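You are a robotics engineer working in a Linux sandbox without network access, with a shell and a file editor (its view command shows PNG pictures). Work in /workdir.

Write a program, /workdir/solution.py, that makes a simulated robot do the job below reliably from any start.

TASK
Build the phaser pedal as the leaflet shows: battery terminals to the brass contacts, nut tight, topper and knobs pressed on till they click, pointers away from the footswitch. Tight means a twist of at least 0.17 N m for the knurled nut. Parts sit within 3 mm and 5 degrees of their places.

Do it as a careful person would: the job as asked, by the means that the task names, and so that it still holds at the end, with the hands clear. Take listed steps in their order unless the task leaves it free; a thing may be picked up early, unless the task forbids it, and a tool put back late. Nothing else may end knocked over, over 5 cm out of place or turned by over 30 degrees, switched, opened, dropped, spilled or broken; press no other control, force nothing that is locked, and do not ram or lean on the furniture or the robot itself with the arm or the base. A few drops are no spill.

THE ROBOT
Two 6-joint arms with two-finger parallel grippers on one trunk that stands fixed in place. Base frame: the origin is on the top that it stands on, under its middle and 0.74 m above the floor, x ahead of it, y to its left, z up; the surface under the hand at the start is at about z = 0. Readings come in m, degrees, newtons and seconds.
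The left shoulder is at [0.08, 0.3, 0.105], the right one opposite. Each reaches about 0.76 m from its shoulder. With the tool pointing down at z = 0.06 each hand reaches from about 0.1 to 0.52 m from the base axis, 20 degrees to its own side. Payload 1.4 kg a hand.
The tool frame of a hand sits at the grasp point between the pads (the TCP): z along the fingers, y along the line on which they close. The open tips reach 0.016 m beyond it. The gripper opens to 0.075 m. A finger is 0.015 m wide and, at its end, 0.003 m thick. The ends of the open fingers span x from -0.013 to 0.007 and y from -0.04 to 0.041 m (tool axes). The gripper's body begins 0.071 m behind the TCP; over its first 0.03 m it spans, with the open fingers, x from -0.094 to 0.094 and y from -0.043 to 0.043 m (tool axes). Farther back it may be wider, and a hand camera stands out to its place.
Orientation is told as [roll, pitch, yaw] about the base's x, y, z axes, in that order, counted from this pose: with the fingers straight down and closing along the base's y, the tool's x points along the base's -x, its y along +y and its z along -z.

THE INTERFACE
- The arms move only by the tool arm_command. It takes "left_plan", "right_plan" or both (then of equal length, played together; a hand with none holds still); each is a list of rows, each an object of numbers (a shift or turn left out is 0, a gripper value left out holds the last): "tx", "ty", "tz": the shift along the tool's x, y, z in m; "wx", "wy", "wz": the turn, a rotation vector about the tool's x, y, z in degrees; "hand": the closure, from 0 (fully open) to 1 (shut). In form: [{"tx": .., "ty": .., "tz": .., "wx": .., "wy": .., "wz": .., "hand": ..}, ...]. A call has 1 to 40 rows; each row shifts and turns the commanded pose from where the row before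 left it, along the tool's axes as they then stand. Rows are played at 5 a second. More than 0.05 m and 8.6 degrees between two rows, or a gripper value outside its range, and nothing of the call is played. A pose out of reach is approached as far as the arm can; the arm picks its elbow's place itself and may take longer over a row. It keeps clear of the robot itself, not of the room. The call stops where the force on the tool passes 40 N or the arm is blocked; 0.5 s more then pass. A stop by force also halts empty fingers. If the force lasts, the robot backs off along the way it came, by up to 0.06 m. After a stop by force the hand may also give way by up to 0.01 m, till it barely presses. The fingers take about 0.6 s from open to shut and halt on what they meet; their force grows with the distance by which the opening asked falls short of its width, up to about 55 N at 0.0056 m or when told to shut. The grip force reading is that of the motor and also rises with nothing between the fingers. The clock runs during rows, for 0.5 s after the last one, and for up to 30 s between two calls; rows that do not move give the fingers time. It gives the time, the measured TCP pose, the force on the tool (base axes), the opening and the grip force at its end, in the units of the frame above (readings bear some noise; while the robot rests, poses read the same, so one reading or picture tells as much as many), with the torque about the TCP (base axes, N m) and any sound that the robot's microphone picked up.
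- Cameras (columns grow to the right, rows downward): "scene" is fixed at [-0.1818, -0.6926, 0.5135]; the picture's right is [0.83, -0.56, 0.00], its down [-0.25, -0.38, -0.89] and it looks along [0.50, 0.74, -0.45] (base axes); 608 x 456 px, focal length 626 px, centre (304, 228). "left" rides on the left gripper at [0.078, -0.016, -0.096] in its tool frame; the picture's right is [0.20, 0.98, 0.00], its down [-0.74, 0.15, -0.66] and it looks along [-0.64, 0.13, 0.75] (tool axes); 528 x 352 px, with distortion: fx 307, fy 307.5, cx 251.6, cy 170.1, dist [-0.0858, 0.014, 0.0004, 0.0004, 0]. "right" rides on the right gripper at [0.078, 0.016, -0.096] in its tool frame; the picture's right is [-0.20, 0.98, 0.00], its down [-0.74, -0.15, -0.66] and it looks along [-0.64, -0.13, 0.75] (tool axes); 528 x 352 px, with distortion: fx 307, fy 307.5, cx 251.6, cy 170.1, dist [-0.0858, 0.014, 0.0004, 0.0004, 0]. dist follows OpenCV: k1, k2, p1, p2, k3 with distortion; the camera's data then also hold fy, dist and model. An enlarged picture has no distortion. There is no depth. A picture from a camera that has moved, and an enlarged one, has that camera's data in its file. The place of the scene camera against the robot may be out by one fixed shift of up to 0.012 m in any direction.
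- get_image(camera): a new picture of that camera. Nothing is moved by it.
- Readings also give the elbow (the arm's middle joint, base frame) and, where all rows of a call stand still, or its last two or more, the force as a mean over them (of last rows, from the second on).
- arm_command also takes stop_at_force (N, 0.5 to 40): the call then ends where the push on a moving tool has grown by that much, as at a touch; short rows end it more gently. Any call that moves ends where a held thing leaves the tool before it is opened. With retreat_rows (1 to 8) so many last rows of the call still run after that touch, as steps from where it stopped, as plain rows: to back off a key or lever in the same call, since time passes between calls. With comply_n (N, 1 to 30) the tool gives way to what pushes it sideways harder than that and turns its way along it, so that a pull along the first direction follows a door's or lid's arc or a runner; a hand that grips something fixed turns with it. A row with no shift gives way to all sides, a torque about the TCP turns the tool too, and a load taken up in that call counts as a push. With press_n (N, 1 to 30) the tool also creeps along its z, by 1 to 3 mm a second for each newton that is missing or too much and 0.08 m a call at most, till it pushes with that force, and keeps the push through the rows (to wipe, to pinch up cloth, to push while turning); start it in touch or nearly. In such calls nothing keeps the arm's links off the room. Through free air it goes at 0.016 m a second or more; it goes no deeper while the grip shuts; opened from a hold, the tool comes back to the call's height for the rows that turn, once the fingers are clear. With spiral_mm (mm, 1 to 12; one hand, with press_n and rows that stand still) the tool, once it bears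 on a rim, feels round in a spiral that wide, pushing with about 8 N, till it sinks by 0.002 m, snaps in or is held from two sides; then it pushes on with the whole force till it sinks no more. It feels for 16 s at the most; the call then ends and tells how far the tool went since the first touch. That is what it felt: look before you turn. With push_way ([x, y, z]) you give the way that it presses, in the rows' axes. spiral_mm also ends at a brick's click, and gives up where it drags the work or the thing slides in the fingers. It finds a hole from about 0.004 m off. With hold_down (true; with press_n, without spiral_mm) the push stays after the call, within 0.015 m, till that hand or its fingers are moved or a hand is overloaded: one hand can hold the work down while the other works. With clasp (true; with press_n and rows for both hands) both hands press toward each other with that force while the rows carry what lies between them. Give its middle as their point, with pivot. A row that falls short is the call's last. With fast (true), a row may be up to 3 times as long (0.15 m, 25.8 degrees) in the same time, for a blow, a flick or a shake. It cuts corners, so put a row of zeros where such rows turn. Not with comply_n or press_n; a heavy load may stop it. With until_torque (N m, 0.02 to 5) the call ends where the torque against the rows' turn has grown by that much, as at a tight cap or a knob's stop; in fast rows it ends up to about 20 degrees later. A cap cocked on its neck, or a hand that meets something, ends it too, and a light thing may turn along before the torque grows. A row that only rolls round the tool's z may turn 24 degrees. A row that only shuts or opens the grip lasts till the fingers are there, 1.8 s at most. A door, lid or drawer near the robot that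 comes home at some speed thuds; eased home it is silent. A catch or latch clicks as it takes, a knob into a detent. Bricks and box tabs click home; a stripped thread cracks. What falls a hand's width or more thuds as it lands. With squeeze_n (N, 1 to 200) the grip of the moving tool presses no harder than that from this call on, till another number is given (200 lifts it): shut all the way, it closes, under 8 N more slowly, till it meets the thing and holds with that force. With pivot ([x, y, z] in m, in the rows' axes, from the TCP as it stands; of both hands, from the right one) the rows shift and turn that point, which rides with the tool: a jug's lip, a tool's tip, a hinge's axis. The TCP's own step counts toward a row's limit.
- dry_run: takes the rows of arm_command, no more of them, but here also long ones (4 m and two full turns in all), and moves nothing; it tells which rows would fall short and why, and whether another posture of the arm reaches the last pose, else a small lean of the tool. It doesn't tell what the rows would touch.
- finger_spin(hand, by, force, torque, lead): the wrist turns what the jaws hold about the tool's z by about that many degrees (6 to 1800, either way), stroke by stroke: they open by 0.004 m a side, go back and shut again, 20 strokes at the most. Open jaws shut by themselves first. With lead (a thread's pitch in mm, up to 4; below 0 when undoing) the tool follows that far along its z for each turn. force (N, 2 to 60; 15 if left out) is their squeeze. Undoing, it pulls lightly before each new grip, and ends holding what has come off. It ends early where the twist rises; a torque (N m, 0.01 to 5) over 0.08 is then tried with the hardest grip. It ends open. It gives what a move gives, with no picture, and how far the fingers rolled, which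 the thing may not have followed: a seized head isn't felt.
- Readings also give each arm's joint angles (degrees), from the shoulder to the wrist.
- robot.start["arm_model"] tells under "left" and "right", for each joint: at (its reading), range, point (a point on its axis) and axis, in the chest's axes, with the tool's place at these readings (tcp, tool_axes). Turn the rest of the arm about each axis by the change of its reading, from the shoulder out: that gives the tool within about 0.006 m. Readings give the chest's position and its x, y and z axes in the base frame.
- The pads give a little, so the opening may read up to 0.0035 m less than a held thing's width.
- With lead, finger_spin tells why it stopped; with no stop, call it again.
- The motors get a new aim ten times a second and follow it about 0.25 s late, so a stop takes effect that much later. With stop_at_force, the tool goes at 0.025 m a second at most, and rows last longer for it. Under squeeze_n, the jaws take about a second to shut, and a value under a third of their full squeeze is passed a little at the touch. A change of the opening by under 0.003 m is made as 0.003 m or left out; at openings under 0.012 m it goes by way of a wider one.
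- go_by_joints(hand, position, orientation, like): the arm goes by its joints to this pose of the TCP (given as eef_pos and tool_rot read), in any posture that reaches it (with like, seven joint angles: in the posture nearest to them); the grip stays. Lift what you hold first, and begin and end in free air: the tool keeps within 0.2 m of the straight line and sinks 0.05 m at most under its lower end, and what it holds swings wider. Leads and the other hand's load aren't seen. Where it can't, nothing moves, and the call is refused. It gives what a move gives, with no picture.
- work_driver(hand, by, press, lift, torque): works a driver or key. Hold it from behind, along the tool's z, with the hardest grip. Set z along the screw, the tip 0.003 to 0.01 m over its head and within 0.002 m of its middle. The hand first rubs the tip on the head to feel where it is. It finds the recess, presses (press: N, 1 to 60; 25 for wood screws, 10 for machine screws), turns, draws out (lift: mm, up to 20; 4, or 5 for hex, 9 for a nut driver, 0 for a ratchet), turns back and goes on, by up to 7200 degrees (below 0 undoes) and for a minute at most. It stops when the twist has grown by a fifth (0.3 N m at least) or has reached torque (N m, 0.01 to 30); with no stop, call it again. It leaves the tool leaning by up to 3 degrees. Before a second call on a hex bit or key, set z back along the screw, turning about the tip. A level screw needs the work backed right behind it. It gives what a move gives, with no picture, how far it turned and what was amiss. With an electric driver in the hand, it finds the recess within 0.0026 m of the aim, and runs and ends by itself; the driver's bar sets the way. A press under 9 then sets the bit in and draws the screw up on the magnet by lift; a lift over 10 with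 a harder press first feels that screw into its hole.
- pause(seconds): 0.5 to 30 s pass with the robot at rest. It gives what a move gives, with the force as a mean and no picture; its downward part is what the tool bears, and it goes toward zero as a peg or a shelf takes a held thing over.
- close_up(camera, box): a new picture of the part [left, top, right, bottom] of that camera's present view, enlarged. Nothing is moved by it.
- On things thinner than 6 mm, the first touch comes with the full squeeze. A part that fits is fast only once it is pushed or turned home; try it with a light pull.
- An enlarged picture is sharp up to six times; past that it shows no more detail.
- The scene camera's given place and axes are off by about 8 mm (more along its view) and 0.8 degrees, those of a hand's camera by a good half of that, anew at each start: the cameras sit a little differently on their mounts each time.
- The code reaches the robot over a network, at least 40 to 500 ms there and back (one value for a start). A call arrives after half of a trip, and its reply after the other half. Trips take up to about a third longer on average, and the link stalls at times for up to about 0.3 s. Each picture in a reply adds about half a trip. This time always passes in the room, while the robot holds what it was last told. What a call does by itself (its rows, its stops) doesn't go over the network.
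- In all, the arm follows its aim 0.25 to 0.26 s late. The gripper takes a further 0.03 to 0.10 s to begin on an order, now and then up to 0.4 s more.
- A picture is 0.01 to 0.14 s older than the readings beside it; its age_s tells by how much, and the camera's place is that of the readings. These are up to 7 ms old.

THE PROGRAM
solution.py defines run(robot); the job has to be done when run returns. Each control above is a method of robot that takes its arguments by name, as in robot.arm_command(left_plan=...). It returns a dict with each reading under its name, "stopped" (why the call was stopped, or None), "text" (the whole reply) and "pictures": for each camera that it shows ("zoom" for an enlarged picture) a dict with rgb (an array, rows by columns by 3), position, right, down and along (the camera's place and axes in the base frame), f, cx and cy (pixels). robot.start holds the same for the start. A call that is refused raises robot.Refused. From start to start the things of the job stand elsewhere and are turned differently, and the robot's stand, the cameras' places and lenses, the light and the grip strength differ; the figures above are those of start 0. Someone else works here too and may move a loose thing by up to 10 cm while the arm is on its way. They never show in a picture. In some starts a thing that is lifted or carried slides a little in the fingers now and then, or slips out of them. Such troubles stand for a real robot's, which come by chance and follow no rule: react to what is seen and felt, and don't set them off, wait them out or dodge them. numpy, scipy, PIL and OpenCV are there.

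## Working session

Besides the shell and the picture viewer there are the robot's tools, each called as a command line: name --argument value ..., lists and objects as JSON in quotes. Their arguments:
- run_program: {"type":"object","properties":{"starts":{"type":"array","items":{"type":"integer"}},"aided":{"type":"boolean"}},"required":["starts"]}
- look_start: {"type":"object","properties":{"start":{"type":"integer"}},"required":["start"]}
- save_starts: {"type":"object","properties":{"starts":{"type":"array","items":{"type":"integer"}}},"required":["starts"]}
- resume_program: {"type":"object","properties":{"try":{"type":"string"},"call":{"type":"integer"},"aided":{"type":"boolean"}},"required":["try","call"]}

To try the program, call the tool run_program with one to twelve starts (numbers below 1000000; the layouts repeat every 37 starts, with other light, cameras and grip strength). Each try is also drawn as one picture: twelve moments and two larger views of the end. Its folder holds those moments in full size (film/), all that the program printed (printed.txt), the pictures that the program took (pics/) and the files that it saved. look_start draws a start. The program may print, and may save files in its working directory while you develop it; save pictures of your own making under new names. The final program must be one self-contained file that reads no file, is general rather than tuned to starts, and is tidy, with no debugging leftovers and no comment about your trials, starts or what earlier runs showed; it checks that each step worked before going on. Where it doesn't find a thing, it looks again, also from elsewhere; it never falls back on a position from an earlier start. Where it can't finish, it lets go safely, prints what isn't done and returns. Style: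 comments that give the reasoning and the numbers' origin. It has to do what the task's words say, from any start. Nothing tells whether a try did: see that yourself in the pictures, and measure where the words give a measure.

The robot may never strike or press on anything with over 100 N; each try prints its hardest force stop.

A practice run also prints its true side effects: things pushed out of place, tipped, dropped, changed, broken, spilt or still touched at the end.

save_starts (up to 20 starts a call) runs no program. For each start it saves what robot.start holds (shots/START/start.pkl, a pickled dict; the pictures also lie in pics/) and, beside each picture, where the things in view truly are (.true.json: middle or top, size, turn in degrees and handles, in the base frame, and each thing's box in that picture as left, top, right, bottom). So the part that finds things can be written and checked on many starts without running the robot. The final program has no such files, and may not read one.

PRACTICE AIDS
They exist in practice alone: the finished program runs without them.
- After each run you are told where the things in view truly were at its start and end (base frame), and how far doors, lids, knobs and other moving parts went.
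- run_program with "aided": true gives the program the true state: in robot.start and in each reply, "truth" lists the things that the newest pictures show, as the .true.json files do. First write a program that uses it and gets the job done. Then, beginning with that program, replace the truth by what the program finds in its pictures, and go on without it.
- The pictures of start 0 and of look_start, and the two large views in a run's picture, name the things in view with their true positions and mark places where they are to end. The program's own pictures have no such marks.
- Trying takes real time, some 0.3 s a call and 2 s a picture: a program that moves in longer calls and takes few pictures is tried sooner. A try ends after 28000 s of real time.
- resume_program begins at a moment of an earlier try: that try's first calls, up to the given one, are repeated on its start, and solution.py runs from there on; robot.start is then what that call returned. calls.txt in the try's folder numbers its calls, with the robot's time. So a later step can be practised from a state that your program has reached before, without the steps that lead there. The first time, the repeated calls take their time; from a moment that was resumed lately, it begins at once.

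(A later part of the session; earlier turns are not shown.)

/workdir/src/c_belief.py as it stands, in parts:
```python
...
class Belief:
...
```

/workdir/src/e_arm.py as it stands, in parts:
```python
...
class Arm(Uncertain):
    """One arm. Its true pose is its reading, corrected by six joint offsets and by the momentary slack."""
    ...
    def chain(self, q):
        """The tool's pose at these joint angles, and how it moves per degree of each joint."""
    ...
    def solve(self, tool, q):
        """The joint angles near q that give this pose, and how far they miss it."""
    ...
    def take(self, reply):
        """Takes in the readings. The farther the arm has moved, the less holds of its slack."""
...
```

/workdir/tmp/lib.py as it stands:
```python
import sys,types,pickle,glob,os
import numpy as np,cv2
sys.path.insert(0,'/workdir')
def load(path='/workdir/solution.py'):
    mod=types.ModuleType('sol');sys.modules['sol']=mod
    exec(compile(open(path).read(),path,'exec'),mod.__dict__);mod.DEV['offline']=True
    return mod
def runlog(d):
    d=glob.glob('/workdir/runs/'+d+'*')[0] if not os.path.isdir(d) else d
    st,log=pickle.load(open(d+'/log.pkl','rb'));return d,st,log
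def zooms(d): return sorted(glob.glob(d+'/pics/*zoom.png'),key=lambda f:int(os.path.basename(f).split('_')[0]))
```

resume_program --try "015_start1" --call 240 --aided true

```text
start 1: the program ran to its end; ended at 345 s after 55 calls; force stops 0; side effects: none; picture: runs/017_start1/film.png
truly, at the start (base frame, m): pedal base middle [0.302, -0.036, 0.034], turned -93.0 degrees; pedal jack middle [0.233, 0.246, 0.016], turned -68.0 degrees; pedal jack middle [0.284, 0.267, 0.016], turned -68.0 degrees; block battery middle [0.358, 0.253, 0.015], turned -68.0 degrees; phaser circuit board middle [0.278, 0.188, 0.032], turned -68.0 degrees; pedal shell middle [0.291, -0.143, 0.027], turned -90.0 degrees; knurled nut middle [0.231, -0.2, 0.011], turned 0.0 degrees; footswitch topper middle [0.261, -0.244, 0.013], turned 0.0 degrees; pointer knob middle [0.321, -0.245, 0.015], turned -90.0 degrees; teal band t-shirt middle [0.513, -0.271, 0.032], its own corners (two of the hem, then the upper outer ends) [[0.434, -0.275, 0.001], [0.506, -0.267, 0.001], [0.562, -0.369, 0.001], [0.458, -0.194, 0.001]], the middle of its top edge [0.597, -0.293, 0.005], 21% lying open; pedal electronics board middle [0.304, 0.231, 0.008], turned -68.0 degrees; pedal leaflet middle [0.595, 0.293, 0.133], turned -91.0 degrees; pedal hardware board middle [0.291, -0.183, 0.005], turned -90.0 degrees; lantern pane middle [0.363, 0.447, -0.217], turned -90.0 degrees; lantern pane middle [0.311, 0.447, -0.217], turned -90.0 degrees; lantern glass board middle [0.285, 0.355, -0.24], turned -90.0 degrees
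truly, at the end (base frame, m): pedal base middle [0.298, -0.101, 0.034], turned -48.0 degrees; pedal jack middle [0.306, -0.069, 0.017], turned 132.0 degrees; phaser circuit board middle [0.321, -0.08, 0.044], turned -48.0 degrees; pedal shell middle [0.298, -0.101, 0.028], turned -48.0 degrees; knurled nut middle [0.262, -0.134, 0.059], turned 89.0 degrees; footswitch topper middle [0.297, -0.322, 0.013], turned 10.0 degrees; pointer knob middle [0.319, -0.273, 0.015], turned -80.0 degrees; pointer knob middle [0.356, -0.312, 0.015], turned -80.0 degrees; pointer knob middle [0.379, -0.263, 0.015], turned -80.0 degrees; pedal hardware board middle [0.317, -0.257, 0.005], turned -80.0 degrees; teal band t-shirt middle [0.513, -0.271, 0.032], its own corners (two of the hem, then the upper outer ends) [[0.435, -0.275, 0.002], [0.506, -0.267, 0.001], [0.562, -0.369, 0.001], [0.458, -0.194, 0.001]], the middle of its top edge [0.597, -0.293, 0.005], 20% lying open; pedal electronics board middle [0.304, 0.231, 0.008], turned -68.0 degrees
  0.02  1.4 ] tool-nut [-1.32  0.85  9.37] q6 -71
245 258.1 TRUTH base [302. -36.  34.] z0 y-93 t0 | nut [253. -34.  59.] z55 y-1 t0
248 268.7 M [-0.07, -0.05, 0.07] F [0.9, 1.8, 5.9]
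250 268.7 miss [  -0.26    0.47    5.99   -0.42    0.41 -175.64] tool-nut [-1.06  1.49 15.87] q6 92
250 268.7 TRUTH base [302. -36.  34.] z0 y-93 t0 | nut [253. -34.  59.] z54 y-178 t0
254 274.5 miss [  -0.05    0.38    5.91    0.55    1.03 -174.11] tool-nut [-3.33 24.59 12.45] q6 -75
254 274.5 TRUTH base [302. -36.  34.] z0 y-93 t0 | nut [253. -34.  59.] z54 y-175 t0
257 285.8 M [0.08, -0.12, 0.05] F [-3.8, 6.5, 4.9]
259 285.8 miss [ 2.8  -4.86  4.53 -0.38  0.71  5.03] tool-nut [-12.36  11.75  12.78] q6 87
259 285.8 TRUTH base [306. -44.  34.] z0 y-88 t0 | nut [257. -46.  59.] z54 y30 t0
263 291.4 miss [ 2.8  -4.86  4.53 -0.38  0.71  5.03] tool-nut [12.42  7.77 13.85] q6 -79
263 291.4 TRUTH base [308. -59.  34.] z0 y-77 t0 | nut [260. -70.  59.] z54 y22 t0
266 303.3 M [-0.08, 0.08, 0.04] F [1.4, 3.1, 5.0]
268 303.3 miss [  10.79  -49.14    5.52    2.26  -12.47 -174.84] tool-nut [-2.72 23.23 11.33] q6 83
268 303.3 TRUTH base [305. -69.  34.] z0 y-69 t0 | nut [259. -87.  59.] z54 y55 t0
272 308.8 miss [  10.79  -49.14    5.52    2.26  -12.47 -174.84] tool-nut [-18.82 -26.28  13.6 ] q6 -85
272 308.8 TRUTH base [ 298. -101.   34.] z0 y-48 t0 | nut [ 262. -134.   59.] z54 y89 t0
275 317.4 M [-0.02, -0.01, 0.02] F [1.5, 0.7, 0.5]
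277 317.4 miss [ 21.62 -43.36   4.33   8.14  -1.92   5.24] tool-nut [-5.2  -2.49 18.28] q6 77
277 317.4 TRUTH base [ 298. -101.   34.] z0 y-48 t0 | nut [ 262. -134.   59.] z54 y89 t0
281 322.7 miss [ 21.62 -43.36   4.33   8.14  -1.92   5.24] tool-nut [ 0.2   0.89 18.16] q6 -87
281 322.7 TRUTH base [ 298. -101.   34.] z0 y-48 t0 | nut [ 262. -134.   59.] z54 y89 t0
284 330.9 M [-0.03, 0.02, 0.01] F [1.6, 1.8, 0.4]
286 330.9 miss [  21.71  -41.7     3.35   -1.42  -11.33 -174.45] tool-nut [-0.17 -1.07 18.15] q6 76
286 330.9 TRUTH base [ 298. -101.   34.] z0 y-48 t0 | nut [ 262. -134.   59.] z54 y89 t0
290 336.2 miss [  21.71  -41.7     3.35   -1.42  -11.33 -174.45] tool-nut [ 0.41 -1.07 20.64] q6 -87
290 336.2 TRUTH base [ 298. -101.   34.] z0 y-48 t0 | nut [ 262. -134.   59.] z54 y89 t0
293 344.5 M [-0.03, -0.02, 0.03] F [0.2, 1.4, -1.1]
295 344.5 miss [ 20.98 -41.69   2.35   7.84  -1.49   5.61] tool-nut [ 0.36  0.01 17.24] q6 76
295 344.5 TRUTH base [ 298. -101.   34.] z0 y-48 t0 | nut [ 262. -134.   59.] z54 y89 t0
real 152.83110737800598 cpu 5.009290125
```

```bash
cd /workdir/tmp && cat > lagfit.py <<'E'
from lib import *
S=load()
D=[]
for run in ('014_start1','014_start8'):
    d,st,log=runlog(run)
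    class Rb: start=st
    b=S.Belief();A={h:S.Arm(Rb,b,h) for h in('left','right')};aim={h:A[h].q for h in A};seg={h:0 for h in A}
    for e in log:
        if e[0]!='call' or e[1]!='arm_command':continue
        _,name,k,r=e;h='left' if 'left_plan' in k else 'right';a=A[h];T=a.chain(aim[h])[0]
        for row in k[h+'_plan']:
            M=np.eye(4);M[:3,3]=[1000*row[x] for x in('tx','ty','tz')];M[:3,:3]=S.Rotation.from_rotvec([row[x] for x in('wx','wy','wz')],degrees=True).as_matrix();T=T@M
            aim[h]=a.solve(T,aim[h])[0]
        a.take(r)
        if 'press_n' in k: seg[h]=1
        J=a.chain(a.q)[1];Jn=np.r_[np.degrees(J[:3])/1000,J[3:]]
        tau=Jn.T@np.r_[r[h+'_force'],r[h+'_moment']]
        if not seg[h]: D.append((run,h,aim[h]-a.q,tau))
for run,h,e,tau in D[:24]: print(run[-1],h[0],e,tau)
E=np.array([x[2] for x in D]);Tq=np.array([x[3] for x in D]);G=[x[0]+x[1] for x in D]
for j in range(6):
    X=np.c_[Tq[:,j],np.array([[g==u for u in sorted(set(G))] for g in G])];c=np.linalg.lstsq(X,E[:,j],rcond=None)[0]
    print(j,c,'rms',(E[:,j]-X@c).std().round(3),'sd e',E[:,j].std().round(3),'sd tau',Tq[:,j].std().round(3))
E
python3 lagfit.py
```

```text
1 l [ 0.57 -0.08  0.26  0.41  0.47  0.4 ] [-0.09 -0.1  -0.31 -0.13  0.05 -0.04]
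1 l [ 0.23  0.27 -0.04 -0.7  -0.02 -0.05] [-0.11  0.06  0.37  0.33  0.05 -0.02]
1 l [-0.14 -0.27 -0.05 -0.15 -0.1   0.17] [-0.03 -0.12 -0.5  -0.28  0.03 -0.03]
1 r [ 0.06 -0.45  0.38  0.3   0.43  0.28] [-0.06 -0.13 -0.14  0.07  0.05 -0.06]
1 r [-0.03  0.08  0.14 -0.34 -0.11 -0.24] [-0.24  0.47  1.57  0.88  0.16 -0.09]
1 r [-0.09 -0.45  0.52 -0.26 -0.22 -0.1 ] [ 0.19 -0.11 -0.54 -0.32 -0.16  0.04]
1 l [-0.04  0.08  0.14 -0.44 -0.25 -0.27] [-0.07  0.03  0.25  0.24 -0.    0.04]
1 l [-0.26  0.35  0.28 -0.34 -0.32 -0.33] [ 0.    0.06  0.17  0.12 -0.03  0.06]
1 l [-0.16 -0.02  0.22 -0.3  -0.42 -0.26] [ 0.14 -0.23 -0.37  0.03 -0.02  0.02]
1 l [-0.18 -0.3   0.26 -0.15 -0.3  -0.3 ] [ 0.1  -0.25 -1.31 -1.01  0.05 -0.15]
1 l [-0.04 -0.35  0.28 -0.12 -0.02 -0.26] [-0.14  0.03 -0.12 -0.22  0.12 -0.05]
1 l [ 0.04  0.43 -0.37  0.18  0.26 -0.02] [-0.45  0.14  0.55  0.58  0.16  0.  ]
1 l [-0.22  0.46 -0.36  0.14  0.12  0.02] [ 0.05  0.7   0.75  0.45 -0.09  0.12]
1 l [-0.19 -0.53  0.24 -0.48  0.34 -0.11] [ 0.41 -0.63 -1.   -0.81 -0.08 -0.06]
1 l [-0.21 -0.38 -0.2  -0.35  0.33 -0.36] [ 0.45  0.6   1.13  0.98 -0.25  0.14]
1 l [-0.11  0.08  0.17 -0.25  0.28 -0.06] [ 0.11  0.67  0.8   0.51 -0.14  0.08]
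1 l [ 0.05  0.09 -0.42  0.06  0.18  0.22] [ 0.27  0.04  0.66  0.79 -0.12  0.06]
1 l [ 0.25  0.12 -0.44  0.33  0.24  0.24] [-0.09  0.33  0.57  0.45  0.01  0.06]
1 l [ 0.15 -0.21  0.18 -0.24  0.21  0.15] [ 0.14 -0.66 -1.02 -0.82 -0.02 -0.11]
1 r [-0.08  0.11  0.2  -0.62  0.17  0.28] [ 0.34  0.03  0.47  0.41 -0.22  0.  ]
1 r [-0.11  0.35  0.33 -0.43 -0.16 -0.26] [-0.24 -0.37 -0.29  0.05  0.03  0.03]
1 r [-0.06  0.72 -0.15 -0.18 -0.09 -0.29] [ 0.09 -0.19 -0.25 -0.03 -0.07  0.06]
1 r [-0.07  0.33 -0.14  0.02  0.   -0.11] [ 0.14 -0.17 -0.02  0.08 -0.13  0.01]
1 r [ 0.03  0.15 -0.85  0.72 -0.15  0.02] [ 0.19  0.87  1.28  0.62  0.04 -0.1 ]
0 [-0.41  0.   -0.02 -0.08 -0.16] rms 0.163 sd e 0.183 sd tau 0.2
1 [ 0.03 -0.02 -0.18  0.07 -0.02] rms 0.372 sd e 0.385 sd tau 0.432
2 [-0.13  0.01  0.01  0.04  0.09] rms 0.269 sd e 0.292 sd tau 0.875
3 [ 0.   -0.15 -0.09 -0.01 -0.  ] rms 0.295 sd e 0.302 sd tau 0.689
4 [-0.07  0.06 -0.08 -0.   -0.03] rms 0.229 sd e 0.235 sd tau 0.102
5 [-0.29 -0.05 -0.05 -0.08 -0.17] rms 0.234 sd e 0.238 sd tau 0.082
```

```bash
cd /workdir; ls -la . src tmp runs | head -100; wc -l src/*.py; cat build.py
```

```text
.:
total 136
drwxr-xr-x  8 agent agent  4096 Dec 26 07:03 .
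drwxr-xr-x 22 root  root   4096 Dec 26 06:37 ..
-rw-r--r--  1 agent agent  2395 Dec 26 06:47 ba0.py
-rw-r--r--  1 agent agent   516 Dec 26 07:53 build.py
-rw-r--r--  1 agent agent  4347 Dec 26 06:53 fitgeo.py
-rw-r--r--  1 agent agent  1779 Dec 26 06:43 lib0.py
-rw-r--r--  1 agent agent  5025 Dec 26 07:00 models_p.py
-rw-r--r--  1 agent agent   883 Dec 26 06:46 mont.py
drwxr-xr-x  2 agent agent  4096 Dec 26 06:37 pics
drwxr-xr-x 37 agent agent  4096 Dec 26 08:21 runs
drwxr-xr-x 22 agent agent  4096 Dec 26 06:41 shots
-rw-r--r--  1 agent agent 73362 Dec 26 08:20 solution.py
drwxr-xr-x  2 agent agent  4096 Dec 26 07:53 src
drwxr-xr-x  3 agent agent  4096 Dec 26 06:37 start0
drwxr-xr-x  2 agent agent  4096 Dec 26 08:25 tmp

runs:
total 148
drwxr-xr-x 37 agent agent 4096 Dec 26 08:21 .
drwxr-xr-x  8 agent agent 4096 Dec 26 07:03 ..
drwxr-xr-x  3 agent agent 4096 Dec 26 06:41 002_start1
drwxr-xr-x  4 agent agent 4096 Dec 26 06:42 003_start1
drwxr-xr-x  4 agent agent 4096 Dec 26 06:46 004_start8
drwxr-xr-x  4 agent agent 4096 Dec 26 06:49 005_start8
drwxr-xr-x  4 agent agent 4096 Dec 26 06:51 006_start8
drwxr-xr-x  4 agent agent 4096 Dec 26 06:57 007_start3
drwxr-xr-x  4 agent agent 4096 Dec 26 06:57 007_start8
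drwxr-xr-x  4 agent agent 4096 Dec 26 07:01 008_start8
drwxr-xr-x  4 agent agent 4096 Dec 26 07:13 009_start12
drwxr-xr-x  4 agent agent 4096 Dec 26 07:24 010_start12
drwxr-xr-x  4 agent agent 4096 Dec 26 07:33 011_start0
drwxr-xr-x  4 agent agent 4096 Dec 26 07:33 011_start1
drwxr-xr-x  4 agent agent 4096 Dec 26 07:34 012_start10
drwxr-xr-x  4 agent agent 4096 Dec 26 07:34 012_start11
drwxr-xr-x  4 agent agent 4096 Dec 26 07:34 012_start13
drwxr-xr-x  4 agent agent 4096 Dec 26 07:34 012_start2
drwxr-xr-x  4 agent agent 4096 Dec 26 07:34 012_start37
drwxr-xr-x  4 agent agent 4096 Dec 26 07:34 012_start4
drwxr-xr-x  4 agent agent 4096 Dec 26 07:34 012_start5
drwxr-xr-x  4 agent agent 4096 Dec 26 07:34 012_start6
drwxr-xr-x  4 agent agent 4096 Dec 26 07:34 012_start7
drwxr-xr-x  4 agent agent 4096 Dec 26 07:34 012_start9
drwxr-xr-x  4 agent agent 4096 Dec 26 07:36 013_start10
drwxr-xr-x  4 agent agent 4096 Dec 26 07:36 013_start13
drwxr-xr-x  4 agent agent 4096 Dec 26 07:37 013_start15
drwxr-xr-x  4 agent agent 4096 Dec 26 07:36 013_start18
drwxr-xr-x  4 agent agent 4096 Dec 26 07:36 013_start2
drwxr-xr-x  4 agent agent 4096 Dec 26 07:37 013_start37
drwxr-xr-x  4 agent agent 4096 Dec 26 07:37 013_start5
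drwxr-xr-x  4 agent agent 4096 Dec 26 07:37 013_start7
drwxr-xr-x  4 agent agent 4096 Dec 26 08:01 014_start1
drwxr-xr-x  4 agent agent 4096 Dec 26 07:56 014_start8
drwxr-xr-x  4 agent agent 4096 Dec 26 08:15 015_start1
drwxr-xr-x  4 agent agent 4096 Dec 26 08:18 016_start1
drwxr-xr-x  4 agent agent 4096 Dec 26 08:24 017_start1

src:
total 96
drwxr-xr-x 2 agent agent  4096 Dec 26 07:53 .
drwxr-xr-x 8 agent agent  4096 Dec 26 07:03 ..
-rw-r--r-- 1 agent agent  6773 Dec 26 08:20 a_geom.py
-rw-r--r-- 1 agent agent  7170 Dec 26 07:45 b_edges.py
-rw-r--r-- 1 agent agent  4583 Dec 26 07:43 c_belief.py
-rw-r--r-- 1 agent agent  7761 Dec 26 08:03 d_parts.py
-rw-r--r-- 1 agent agent 10153 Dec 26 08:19 e_arm.py
-rw-r--r-- 1 agent agent 17758 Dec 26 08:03 f_eyes.py
-rw-r--r-- 1 agent agent 13764 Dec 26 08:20 g_job.py
-rw-r--r-- 1 agent agent  4423 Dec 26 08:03 z_dev.py

tmp:
total 38840
drwxr-xr-x 2 agent agent     4096 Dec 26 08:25 .
drwxr-xr-x 8 agent agent     4096 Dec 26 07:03 ..
-rw-r--r-- 1 agent agent   144888 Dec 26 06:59 007_start3.pkl
-rw-r--r-- 1 agent agent   151633 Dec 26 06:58 007_start8.pkl
-rw-r--r-- 1 agent agent  1597348 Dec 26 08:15 a.png
-rw-r--r-- 1 agent agent      513 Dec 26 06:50 an.py
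-rw-r--r-- 1 agent agent  1472242 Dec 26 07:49 b.png
-rw-r--r-- 1 agent agent     1680 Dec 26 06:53 basefit.pkl
-rw-r--r-- 1 agent agent     1878 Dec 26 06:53 basefit2.pkl
-rw-r--r-- 1 agent agent     1101 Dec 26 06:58 cal.py
-rw-r--r-- 1 agent agent     2104 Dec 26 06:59 cal2.py
-rw-r--r-- 1 agent agent      770 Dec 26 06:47 cams0.pkl
-rw-r--r-- 1 agent agent     1144 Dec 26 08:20 exp.py
-rw-r--r-- 1 agent agent     1153 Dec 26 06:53 fb.py
-rw-r--r-- 1 agent agent     3016 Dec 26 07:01 fg.py
-rw-r--r-- 1 agent agent     1249 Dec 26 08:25 lagfit.py
-rw-r--r-- 1 agent agent    20641 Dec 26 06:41 layouts.txt
-rw-r--r-- 1 agent agent      545 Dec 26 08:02 lib.py
-rw-r--r-- 1 agent agent      860 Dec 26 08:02 m2.py
-rw-r--r-- 1 agent agent     1374 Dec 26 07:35 mock.py
-rw-r--r-- 1 agent agent     3090 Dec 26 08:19 mock2.py
-rw-r--r-- 1 agent agent     1435 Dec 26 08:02 moves.py
-rw-r--r-- 1 agent agent     1170 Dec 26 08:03 ov.py
-rw-r--r-- 1 agent agent      498 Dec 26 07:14 pl.py
-rw-r--r-- 1 agent agent      510 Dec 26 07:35 reach.py
-rw-r--r-- 1 agent agent  2711825 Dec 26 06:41 sc0.png
-rw-r--r-- 1 agent agent  2823185 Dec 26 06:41 sc12.png
  174 src/a_geom.py
  125 src/b_edges.py
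  110 src/c_belief.py
  176 src/d_parts.py
  203 src/e_arm.py
  296 src/f_eyes.py
  251 src/g_job.py
   93 src/z_dev.py
 1428 total
import re,sys,glob
"""build.py EXP  -> dev build;  build.py final -> the finished program"""
final=sys.argv[1]=='final'
files=sorted(glob.glob('/workdir/src/[a-y]_*.py'))+([] if final else ['/workdir/src/z_dev.py',sys.argv[1]])
out=''
for f in files:
    s=open(f).read()
    s=re.sub(r'^from [a-z]_\w+ import \*\n','',s,flags=re.M)
    if final: s=re.sub(r'^.*#DEV\n','',s,flags=re.M)
    out+=s.strip('\n')+'\n\n\n'
open(sys.argv[2] if len(sys.argv)>2 else '/workdir/solution.py','w').write(out.rstrip('\n')+'\n')
```

```bash
cd /workdir; cat src/a_geom.py src/b_edges.py
```

```text
from dataclasses import dataclass
from functools import lru_cache
from itertools import product

import cv2
import numpy as np
from scipy.spatial import ConvexHull
from scipy.spatial.transform import Rotation


# ---------------------------------------------------------------------------------------------
# Poses. Everything inside the program is in millimetres and degrees; a pose is a 4 x 4 matrix.
# ---------------------------------------------------------------------------------------------

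def pose(place=(0, 0, 0), yaw=0.0, pitch=0.0, roll=0.0):
    out = np.eye(4)
    out[:3, :3] = Rotation.from_euler("xyz", [roll, pitch, yaw], degrees=True).as_matrix()
    out[:3, 3] = place
    return out


def inv(a):
    out = np.eye(4)
    out[:3, :3] = a[:3, :3].T
    out[:3, 3] = -a[:3, :3].T @ a[:3, 3]
    return out


def apply(a, points):
    return np.asarray(points, float) @ a[:3, :3].T + a[:3, 3]


def nudge(a, step):
    """The pose shifted by step[:3] and turned about its own origin by step[3:] (outer axes)."""
    out = a.copy()
    out[:3, 3] += step[:3]
    out[:3, :3] = cv2.Rodrigues(np.radians(np.asarray(step[3:], float)))[0] @ a[:3, :3]
    return out


def gap(a, b):
    """The step that nudges b into a."""
    turn = Rotation.from_matrix(a[:3, :3] @ b[:3, :3].T).as_rotvec(degrees=True)
    return np.r_[a[:3, 3] - b[:3, 3], turn]


def wrap(angle, period=360.0):
    return (angle + period / 2) % period - period / 2


def yaw_of(a):
    """The heading of a pose, taken from its y axis so that it also serves a hand that points down."""
    return np.degrees(np.arctan2(-a[0, 1], a[1, 1]))


def tilt_of(a):
    return np.degrees(np.arccos(np.clip(a[2, 2], -1, 1)))


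def lifted(a, height):
    return nudge(a, [0, 0, height, 0, 0, 0])


def norm(v):
    return float(np.linalg.norm(v))


# The tool's axes with the fingers straight down, closing along y.
DOWN = np.diag([-1.0, 1.0, -1.0, 1.0])


def hand_pose(place, yaw=0.0, pitch=0.0, roll=0.0):
    """A tool pose: fingers down, leaning by pitch and roll in its own heading yaw."""
    return pose(place, yaw, pitch, roll) @ DOWN


# ---------------------------------------------------------------------------------------------
# Shapes: the edges that a thing shows in a picture, and convex solids that hide what is behind.
# ---------------------------------------------------------------------------------------------

def ring(x, y, z, radius, sides=24, phase=0.0):
    angle = np.radians(phase) + np.arange(sides) * 2 * np.pi / sides
    return np.c_[x + radius * np.cos(angle), y + radius * np.sin(angle), np.full(sides, float(z))]


def rect(x0, x1, y0, y1, z):
    return np.array([[x0, y0, z], [x1, y0, z], [x1, y1, z], [x0, y1, z]], float)


class Shape:
    def __init__(self):
        self.lines = []     # (start, end, weight) of every sharp edge
        self.tubes = []     # (start, end, radius, weight): their outline depends on the view
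        self.solids = []    # corner points of convex solids
        self._planes = None

    def loop(self, points, weight=1.0, closed=True):
        points = np.asarray(points, float)
        ends = np.roll(points, -1, 0) if closed else points[1:]
        self.lines += [(a, b, weight) for a, b in zip(points, ends)]

    def solid(self, *points):
        self.solids.append(np.vstack(points))

    def prism(self, low, high, weights=(1, 1, 1)):
        """A convex solid between two outlines; the weights are of its lower, upright and upper edges."""
        self.solid(low, high)
        if weights[0]:
            self.loop(low, weights[0])
        if weights[1]:
            self.lines += [(a, b, weights[1]) for a, b in zip(low, high)]
        if weights[2]:
            self.loop(high, weights[2])

    def box(self, x0, x1, y0, y1, z0, z1, weights=(1, 1, 1)):
        self.prism(rect(x0, x1, y0, y1, z0), rect(x0, x1, y0, y1, z1), weights)

    def post(self, x, y, z0, z1, radius, weights=(1, 1, 1)):
        """An upright cylinder."""
        self.prism(ring(x, y, z0, radius), ring(x, y, z1, radius), (weights[0], 0, weights[2]))
        self.tubes.append((np.array([x, y, z0], float), np.array([x, y, z1], float), radius, weights[1]))

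    def add(self, other, at):
        """Builds another shape in at a pose; returns the whole."""
        self.lines += [(apply(at, a), apply(at, b), w) for a, b, w in other.lines]
        self.tubes += [(apply(at, a), apply(at, b), r, w) for a, b, r, w in other.tubes]
        self.solids += [apply(at, s) for s in other.solids]
        self._planes = None
        return self

    def corners(self):
        """The corners of the box round it."""
        points = np.vstack(self.solids)
        return np.stack(np.meshgrid(*zip(points.min(0), points.max(0))), -1).reshape(-1, 3)

    def segments(self, eye):
        """Starts, ends and weights of all edges as seen from the point eye, hidden ones included."""
        found = list(self.lines)
        for a, b, radius, weight in self.tubes:
            axis = (b - a) / norm(b - a)
            toward = (eye - a) - axis * ((eye - a) @ axis)
            cos = min(radius / norm(toward), 1.0)
            toward = toward / norm(toward)
            for side in (-1, 1):
                out = radius * (cos * toward + side * np.sqrt(1 - cos * cos) * np.cross(axis, toward))
                found.append((a + out, b + out, weight))
        if not found:
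            return np.zeros((0, 3)), np.zeros((0, 3)), np.zeros(0)
        return tuple(np.array(column, float) for column in zip(*found))

    def hides(self, eye, points, grow=-0.12):
        """Which points lie behind or in a solid. Shrunk a little, a solid leaves its own edges in view."""
        if self._planes is None:
            self._planes = []
            for corners in self.solids:
                middle = corners.mean(0)
                planes = np.unique(ConvexHull(corners).equations.round(6), axis=0)
                self._planes.append((planes, middle, np.linalg.norm(corners - middle, axis=1).max()))
        rays = points - eye
        length2 = (rays * rays).sum(1)
        hidden = np.zeros(len(points), bool)
        for planes, middle, radius in self._planes:
            to_middle = middle - eye
            miss2 = to_middle @ to_middle - (rays @ to_middle) ** 2 / length2
            near = np.nonzero((miss2 < (radius + 2 * abs(grow)) ** 2) & ~hidden)[0]
            if not len(near):
                continue
            rate = rays[near] @ planes[:, :3].T
            rate[np.abs(rate) < 1e-9] = 1e-9
            cross = -(planes[:, :3] @ eye + planes[:, 3] - grow) / rate
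            enter = np.where(rate < 0, cross, 0).max(1)
            leave = np.where(rate > 0, cross, 1).min(1)
            hidden[near] = enter < leave
        return hidden
from a_geom import *


# ---------------------------------------------------------------------------------------------
# Pictures, and fitting shapes to their edges.
# ---------------------------------------------------------------------------------------------

MARGIN = 70     # the farthest shift of an outline in a search, in half pixels


class Picture:
    """A picture without distortion, and the frame of the camera that took it."""

    def __init__(self, data, camera):
        self.camera = camera
        self.rgb = np.ascontiguousarray(data["rgb"])
        self.f, self.centre = float(data["f"]), np.array([data["cx"], data["cy"]]) - 0.5
        self.size = np.array(self.rgb.shape[1::-1])
        # In logarithms an edge is as strong in a shadow as in the light; the offset calms the grain.
        self.log = np.log(cv2.GaussianBlur(self.rgb.astype(np.float32), (0, 0), 0.8) + 24.0)
        # But the lens blurs the light itself: only there does an edge stay in its place.
        self.light = cv2.GaussianBlur((self.rgb.astype(np.float32) / 255) ** 1.8, (0, 0), 0.8)
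        self._maps = None
        self.number = data.get("number", 0)     #DEV

    def project(self, camera, points):
        local = apply(inv(camera), points)
        depth = np.maximum(local[..., 2], 1e-3)
        return self.centre + self.f * local[..., :2] / depth[..., None], depth

    def inside(self, pixels, margin=3):
        return np.all((pixels >= margin) & (pixels <= self.size - 1 - margin), axis=-1)

    def edge_maps(self):
        """At half size, for each of eight directions: how surely such an edge is near, less the clutter there."""
        if self._maps is None:
            gx, gy = cv2.Sobel(self.log, -1, 1, 0) / 8, cv2.Sobel(self.log, -1, 0, 1) / 8
            maps = []
            for angle in np.arange(8) * np.pi / 8:
                cos, sin = np.float32(np.cos(angle)), np.float32(np.sin(angle))
                slope = np.linalg.norm(cos * gx + sin * gy, axis=2) - np.linalg.norm(cos * gy - sin * gx, axis=2)
                slope = np.maximum(slope, 0) ** 2
                near = cv2.GaussianBlur(cv2.dilate(slope / (slope + 0.03 ** 2), np.ones((3, 3))), (0, 0), 1.2)
                maps.append(cv2.resize(near, tuple(self.size // 2), interpolation=cv2.INTER_AREA))
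            maps = np.array(maps)
            self._maps = np.pad(maps - 0.7 * maps.mean(0), ((0, 0), (MARGIN, MARGIN), (MARGIN, MARGIN)))
        return self._maps


def sample(image, pixels):
    """The image's values at pixel positions of any leading shape."""
    flat = pixels.reshape(-1, 2).astype(np.float32)
    count, width = len(flat), 1024
    grid = np.zeros((-(-max(count, 1) // width) * width, 2), np.float32)
    grid[:count] = flat
    values = cv2.remap(image, grid.reshape(-1, width, 2), None, cv2.INTER_LINEAR, borderMode=cv2.BORDER_REPLICATE)
    return values.reshape((-1,) + image.shape[2:])[:count].reshape(pixels.shape[:-1] + image.shape[2:])


class Outline:
    """Points a few pixels apart on the edges of one thing that a picture should show."""

    def __init__(self, picture, camera, shape, at, screens, spacing=4.0):
        eye = apply(inv(at), camera[:3, 3])
        starts, ends, weights = shape.segments(eye)
        a, depth_a = picture.project(camera, apply(at, starts))
        b, depth_b = picture.project(camera, apply(at, ends))
        length = np.linalg.norm(b - a, axis=1) * (np.minimum(depth_a, depth_b) > 20) * (weights > 0)
        count = np.minimum(np.ceil(length / spacing), 300).astype(int)
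        index = np.repeat(np.arange(len(count)), count)
        part = (np.arange(count.sum()) - np.repeat(np.cumsum(count) - count, count) + 0.5) / count[index]
        points = starts[index] + part[:, None] * (ends - starts)[index]
        world = apply(at, points)
        pixels, depth = picture.project(camera, world)
        keep = ~shape.hides(eye, points)
        weights = (weights * np.minimum(length / np.maximum(count, 1) / spacing, 1))[index]
        self.spacing = spacing
        self.whole = max(spacing * (weights * depth)[keep].sum() / picture.f, 1.0)      # mm, were nothing in the way
        keep &= picture.inside(pixels)
        for other, other_at, grow in screens:
            back = inv(other_at)
            keep[keep] = ~other.hides(apply(back, camera[:3, 3]), apply(back, world[keep]), grow)
        self.index, self.part = index[keep], part[keep]     #DEV
        self.points, self.pixels, self.depth, self.weights = points[keep], pixels[keep], depth[keep], weights[keep]
        along = (b - a)[index[keep]] / length[index[keep], None]
        self.normals = np.c_[-along[:, 1], along[:, 0]]

    def length(self, picture):
        """How much of it is in view, in millimetres."""
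        return self.spacing * (self.weights * self.depth).sum() / picture.f

    def profiles(self, picture, reach):
        """The edge strength across each point, in pixel steps from -reach to reach."""
        steps = np.arange(-reach - 1, reach + 2)
        across = self.pixels[:, None] + steps[None, :, None] * self.normals[:, None]
        along = np.c_[self.normals[:, 1], -self.normals[:, 0]][:, None] * 1.5
        before, here, after = (sample(picture.log, across + k * along) for k in (-1, 0, 1))
        mean = (before + here + after) / 3
        slope = np.linalg.norm(mean[:, 2:] - mean[:, :-2], axis=2) / 2
        # An edge that runs across the expected one does not count.
        askew = np.linalg.norm(after - before, axis=2)[:, 1:-1] / 3
        return np.maximum(slope - askew, 0) * picture.inside(across[:, 1:-1], 1)

    def find_edges(self, picture, reach, most=4):
        """Notes, for each point, where the strongest edges across it lie and how much they are trusted."""
        strength = self.profiles(picture, reach + 1)
        left, mid, right = strength[:, :-2], strength[:, 1:-1], strength[:, 2:]
        peaks = np.where((mid >= left) & (mid > right), mid, 0)
        best = np.argsort(-peaks, axis=1)[:, :most]
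        peaks = np.take_along_axis(peaks, best, 1)
        # Each edge is placed at the middle of the steepest part of the light's slope there.
        steps = (best - reach)[..., None] + np.arange(-2.5, 2.6, 0.5)
        light = sample(picture.light, self.pixels[:, None, None] + steps[..., None] * self.normals[:, None, None])
        slope = np.linalg.norm(light[:, :, 2:] - light[:, :, :-2], axis=-1)
        steep = np.maximum(slope - 0.7 * slope[..., 1:-1].max(-1, keepdims=True), 0) + 1e-9
        self.found = (self.pixels * self.normals).sum(1)[:, None] + (steep * steps[..., 1:-1]).sum(-1) / steep.sum(-1)
        # Grain makes slopes of about 0.01 a pixel; from 0.04 on an edge is surely one.
        self.trust = peaks ** 2 / (peaks ** 2 + 0.03 ** 2)

    def match(self, pixels, spread):
        """The distance from each point to its likeliest edge, and the weight of that match."""
        miss = self.found - (pixels * self.normals).sum(1)[:, None]
        belief = self.trust * np.exp(-0.5 * (miss / np.reshape(spread, (-1, 1))) ** 2)
        total = belief.sum(1)
        return (belief * miss).sum(1) / (total + 1e-12), self.weights * total / (total + 0.15)
```

```bash
cd /workdir; cat src/c_belief.py src/d_parts.py
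```

```text
from a_geom import *


# ---------------------------------------------------------------------------------------------
# What is believed about the arms, the cameras and the things: one Kalman filter for all of it.
# Since the errors are tied together, a part's place as seen from a hand is known much better
# than the place of either, and every picture also calibrates the arm that took it.
# ---------------------------------------------------------------------------------------------

class Belief:
    def __init__(self):
        self.cov = np.zeros((0, 0))
        self.owners = []

    def claim(self, spread, correct):
        """Adds six unknowns with these standard deviations; correct(step) applies a change to them."""
        slot = slice(len(self.cov), len(self.cov) + 6)
        self.cov = np.pad(self.cov, (0, 6))
        self.owners.append((slot, correct))
        self.fade(slot, 0, spread)
        return slot

    def fade(self, slot, kept, spread):
        """Keeps a share of what is known of six unknowns and adds fresh doubt."""
        self.cov[slot] *= kept
        self.cov[:, slot] *= kept
        self.cov[slot, slot] += np.diag(np.square(spread))

    def learn(self, rates, sureness, miss):
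        """Takes in a fitted pose. miss() is the step still wanting to it, sureness the fit's information."""
        tied = self.cov @ rates.T
        doubt = rates @ tied
        for _ in range(3):      # repeated, because turns of a few degrees are not quite linear
            step = tied @ np.linalg.solve(doubt + 1e-9 * np.eye(len(doubt)), miss())
            for slot, correct in self.owners:
                correct(step[slot])
        self.cov -= tied @ np.linalg.solve(np.eye(len(doubt)) + sureness @ doubt, sureness) @ tied.T
        self.cov = (self.cov + self.cov.T) / 2


def lever(arm):
    """How a step of a body shows at a point that lies by arm from its origin."""
    out = np.eye(6)
    out[:3, 3:] = np.radians(np.cross(np.eye(3), arm)).T
    return out


class Uncertain:
    """Something with a pose(), and with rates() that tell how this changes with each unknown of the belief."""

    def rates_from(self, other):
        """The rates of its pose as another sees it."""
        return self.rates() - lever(self.pose()[:3, 3] - other.pose()[:3, 3]) @ other.rates()

    def doubt_from(self, other):
        rates = self.rates_from(other)
        return rates @ self.belief.cov @ rates.T


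class Frame(Uncertain):
    """Something that stands free or rides on a parent."""

    def __init__(self, belief, parent, local, spread):
        self.belief, self.parent, self.local = belief, parent, local
        self.slot = belief.claim(spread, self.correct)

    def correct(self, step):
        self.local = nudge(self.local, step)

    def pose(self):
        return self.local if self.parent is None else self.parent.pose() @ self.local

    def rates(self):
        if self.parent is None:
            out = np.zeros((6, len(self.belief.cov)))
            out[:, self.slot] = np.eye(6)
            return out
        on = self.parent.pose()
        out = lever(on[:3, :3] @ self.local[:3, 3]) @ self.parent.rates()
        out[:, self.slot] += np.kron(np.eye(2), on[:3, :3])
        return out

    def put(self, parent, local, spread):
        """Starts afresh from a new pose."""
        self.parent, self.local = parent, local
        self.belief.fade(self.slot, 0, spread)

    def hand_to(self, parent, spread):
        """Stays where it is, give or take the spread, but rides on another parent from now on."""
        before, now = self.rates(), self.pose()
        self.parent, self.local = parent, now if parent is None else inv(parent.pose()) @ now
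        after = self.rates()
        own = after[:, self.slot].copy()
        after[:, self.slot] = 0
        change = np.eye(len(self.belief.cov))
        change[self.slot] = own.T @ (before - after)
        self.belief.cov = change @ self.belief.cov @ change.T
        self.loosen(spread)

    def loosen(self, spread):
        self.belief.fade(self.slot, 1, spread)

    def pin(self, axes, miss, spread):
        """Takes in that on these of its six axes the pose is off by miss, give or take the spread."""
        doubt = self.belief.cov[self.slot, self.slot][np.ix_(axes, axes)]
        noise = np.diag(np.square(spread))
        goal = doubt @ np.linalg.solve(doubt + noise, miss)
        start = self.local
        rates = np.eye(len(self.belief.cov))[self.slot][axes]
        self.belief.learn(rates, np.linalg.inv(noise), lambda: goal - gap(self.local, start)[axes])
from a_geom import *


# ---------------------------------------------------------------------------------------------
# The kit. Sizes are measured from enlarged pictures of the parts. Each part's origin is the
# middle of its underside; x runs from the footswitch to the knobs and y to the left of that.
# ---------------------------------------------------------------------------------------------

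PLATE = 5.5                                     # the base plate's top, on which jacks, battery and shell stand
JACK_SEATS = [(28.0, -14.2), (28.0, 14.2)]
BATTERY_SEAT = (-19.0, 0.0)
STANDOFFS, STANDOFF_TOP, PIN_TOP = (3.0, 60.0), 25.6, 32.5
BOARD_X = 31.5
FOOTSWITCH_X, BUSHING_TOP, PLUNGER_TOP = -49.0, 57.3, 66.0
POTS = [(19.0, 0.0), (46.0, 14.0), (46.0, -14.0)]      # MIX, SPEED, DEPTH
SHAFT_TOP = 59.6
SHELL_HEIGHT = 42.0


def add_pocket(shape, x, y, half_x, half_y, top, wall=2.06, bevel=1.12):
    outer = [rect(x - half_x, x + half_x, y - half_y, y + half_y, z) for z in (PLATE, top)]
    inner = [rect(x - half_x + wall, x + half_x - wall, y - half_y + wall, y + half_y - wall, z)
             for z in (PLATE, top - bevel)]
    for outline, weight in zip(outer + inner, (0.7, 1, 0.5, 1)):
        shape.loop(outline, weight)
    for k in range(4):
        shape.solid(*[outline[[k, (k + 1) % 4]] for outline in outer + inner])


def base_shape():
    shape = Shape()
    shape.box(-74.8, 74.8, -31.8, 31.8, 0, PLATE, (0.3, 0, 1))
    for x, y in JACK_SEATS:
        add_pocket(shape, x, y, 10.33, 11.34, 10.47)
    add_pocket(shape, *BATTERY_SEAT, 15.53, 25.58, 11.44)
    for side in (-1, 1):
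        x = BATTERY_SEAT[0] + side * 6.53
        shape.box(x - 3, x + 3, -24.9, -23.9, 11, 17.4, (0, 1, 1))
        for y in (-22.5, 22.5):
            x = side * 65.5
            shape.box(x - 3.07, x + 3.07, y - 3.07, y + 3.07, PLATE, 19.4)
            shape.prism(rect(x - 3.07, x + 3.07, y - 3.07, y + 3.07, 19.4),
                        rect(x - 1.1, x + 1.1, y - 1.1, y + 1.1, 21.5), (0, 0.5, 0.5))
    for x in STANDOFFS:
        shape.prism(ring(x, 0, PLATE, 4.18, 6), ring(x, 0, 24.3, 4.18, 6))
        shape.solid(ring(x, 0, 24.3, 4.18, 6), ring(x, 0, STANDOFF_TOP, 3.3, 6))
        shape.post(x, 0, STANDOFF_TOP, PIN_TOP - 1.5, 1.83, (0, 1, 0))
    x = FOOTSWITCH_X
    shape.box(x - 8.27, x + 8.27, -8.67, 8.67, PLATE, 42.5)
    shape.post(x, 0, 42.5, 55.4, 5.97, (1, 1, 0.5))
    shape.solid(ring(x, 0, 55.4, 5.97), ring(x, 0, BUSHING_TOP, 4.9))
    shape.post(x, 0, BUSHING_TOP, 64.1, 4.0, (0.5, 1, 0.5))
    shape.prism(ring(x, 0, 64.1, 4.0), ring(x, 0, 65.4, 3.03), (0, 0, 1))
    return shape


def jack_shape():
    shape, nose = Shape(), Shape()
    shape.box(-8, 8, -9, 9, 0, 19.5)
    nose.post(0, 0, 0, 8.7, 5)
    nose.loop(ring(0, 0, 8.7, 3))
    return shape.add(nose, pose((0, -9, 10.2), roll=90))


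def battery_shape():
    shape = Shape()
    shape.box(-12.8, 12.8, -21.1, 22.5, 0, 16.3)
    shape.loop([[-12.8, -11.4, 0], [-12.8, -11.4, 16.3], [12.8, -11.4, 16.3], [12.8, -11.4, 0]], closed=False)
    return shape


def board_shape():
    shape = Shape()
    shape.box(-34, 34, -23, 23, 0, 1.6, (0.5, 0, 1))
    for x in STANDOFFS:
        shape.loop(ring(x - BOARD_X, 0, 1.6, 2.69, 16))
    for x, y in POTS:
        x -= BOARD_X
        shape.post(x, y, 1.6, 9.8, 7.8)
        shape.prism(ring(x, y, 9.8, 7.8), ring(x, y, 11.2, 6.83), (0, 0, 0.7))
        shape.post(x, y, 11.2, 22.3, 4.23)
        shape.post(x, y, 22.3, 33, 3, (0.5, 1, 0.5))
        shape.prism(ring(x, y, 33, 3), ring(x, y, 34, 2), (0, 0, 0.7))
    shape.box(-27.1, -9.3, 12.1, 19.9, 1.6, 5.6)
    return shape


def shell_shape():
    shape = Shape()
    shape.box(-72, 72, -29.1, 29.1, 0, SHELL_HEIGHT)
    shape.loop(ring(FOOTSWITCH_X, 0, SHELL_HEIGHT, 6.57))
    for x, y in POTS:
        shape.loop(ring(x, y, SHELL_HEIGHT, 4.96))
    for y in (-29.1, 29.1):
        shape.loop([[21.6, y, 0], [21.6, y, 17.3], [34.3, y, 17.3], [34.3, y, 0]], closed=False)
    return shape


def nut_shape():
    shape = Shape()
    shape.prism(ring(0, 0, 0, 12.63, 12), ring(0, 0, 9, 12.63, 12), (1, 0.3, 1))
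    shape.loop(ring(0, 0, 9, 6.38))
    return shape


def topper_shape():
    shape = Shape()
    shape.post(0, 0, 0, 12, 10)
    shape.solid(ring(0, 0, 12, 10), ring(0, 0, 13.5, 6))
    return shape


def knob_shape():
    shape = Shape()
    shape.post(0, 0, 0, 16, 8)
    shape.prism(ring(0, 0, 16, 8), ring(0, 0, 17, 7), (0, 0, 0.7))
    shape.loop(rect(0.85, 7.5, -1, 1, 17.1), 2)
    return shape


def gripper_shape(opening):
    return shaped_gripper(round(float(opening), 1))


@lru_cache(maxsize=16)
def shaped_gripper(opening):
    """The two fingers, which flare away from the camera, and the body behind them (tool axes)."""
    levels = [rect(-3.4, 7.6, -0.45, 1.54, 16), rect(-27.6, 8.0, 0.37, 6.42, -12.9),
              rect(-45.4, 9.4, 1.0, 14.76, -35), rect(-59.8, 9.5, 1.48, 21.29, -52)]
    finger, shape = Shape(), Shape()
    for k in range(3):
        finger.prism(levels[k], levels[k + 1], (k == 0, 1, 0))
    finger.solid(levels[3], rect(-94, 12, 1.5, 26, -71))
    for side in (-1, 1):
        shape.add(finger, np.diag([1, side, 1, 1]) @ pose((0, opening / 2, 0)))
    shape.solid(rect(-94, 20, -43, 43, -71), rect(-94, 20, -43, 43, -160))
    return shape


@dataclass
class Kind:
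    """What is known beforehand of one kind of part."""
    shape: Shape
    colour: tuple           # log red/green, log blue/green and log green, as Picture.log has them
    mark: tuple             # a point at which that colour shows
    patch: float            # about how wide the colour is there
    dark: tuple = ()        # a point that is darker than that colour, and tells which way round it is
    period: float = 360     # the turn after which it looks the same; 0 where it is round
    pointer: int = 0        # 1 where it has a light pointer, -1 where a dark one
    tray: float = 6.0       # the height of its underside on its tray
    width: float = 0.0      # across the faces by which it is held
    hold: tuple = ()        # where the fingertips go
    turns: tuple = (0, 180)     # the headings with which a hand can hold it
    squeeze: float = 25.0   # newtons
    entry: float = 0.0      # how far above its seat it first meets the pedal
    play: float = 0.5       # how far off it may be there


BASE = Kind(base_shape(), (-0.26, 0.46, 4.3), (FOOTSWITCH_X, 0, 25), 18, tray=1.5)
JACK = Kind(jack_shape(), (0.07, -0.09, 4.15), (0, 0, 15), 16,
            width=16, hold=(0, 0, 9), turns=(-90, 90), entry=5.0, play=0.4)
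BATTERY = Kind(battery_shape(), (0.39, -0.84, 4.9), (0, 5, 12), 26, dark=(0, -16, 16.5),
               width=44.2, hold=(0, 0.7, 11), entry=6.0, play=0.5)
BOARD = Kind(board_shape(), (-0.38, -0.43, 4.6), (0, 0, 1.6), 46, tray=15.0,
             width=46, hold=(15, 0, -3.5), entry=PIN_TOP - STANDOFF_TOP, play=0.7)
SHELL = Kind(shell_shape(), (0.32, 0.47, 4.25), (0, 0, 36), 80, dark=(FOOTSWITCH_X, 0, SHELL_HEIGHT),
             width=58.2, hold=(0, 0, 16), entry=23.0, play=0.7)
NUT = Kind(nut_shape(), (0.30, -0.68, 4.3), (0, 0, 7), 22, period=30,
           width=24.4, hold=(0, 0, 1.8), turns=range(-165, 180, 30), squeeze=50, entry=19.0, play=0.8)
TOPPER = Kind(topper_shape(), (0.24, -1.15, 5.05), (0, 0, 12), 18, period=0,
              width=20, hold=(0, 0, 3), turns=range(-165, 181, 15), squeeze=50, entry=9.0, play=0.5)
KNOB = dict(shape=knob_shape(), mark=(0, 0, 17), patch=14, period=0, width=16, hold=(0, 0, 5),
            turns=range(-165, 181, 15), squeeze=50, entry=10.0, play=0.5)
BLACK_KNOB = Kind(colour=(0.07, -0.10, 4.05), pointer=1, **KNOB)
CREAM_KNOB = Kind(colour=(0.12, -0.22, 5.15), pointer=-1, **KNOB)
RED_KNOB = Kind(colour=(0.98, -0.15, 4.15), pointer=1, **KNOB)
```

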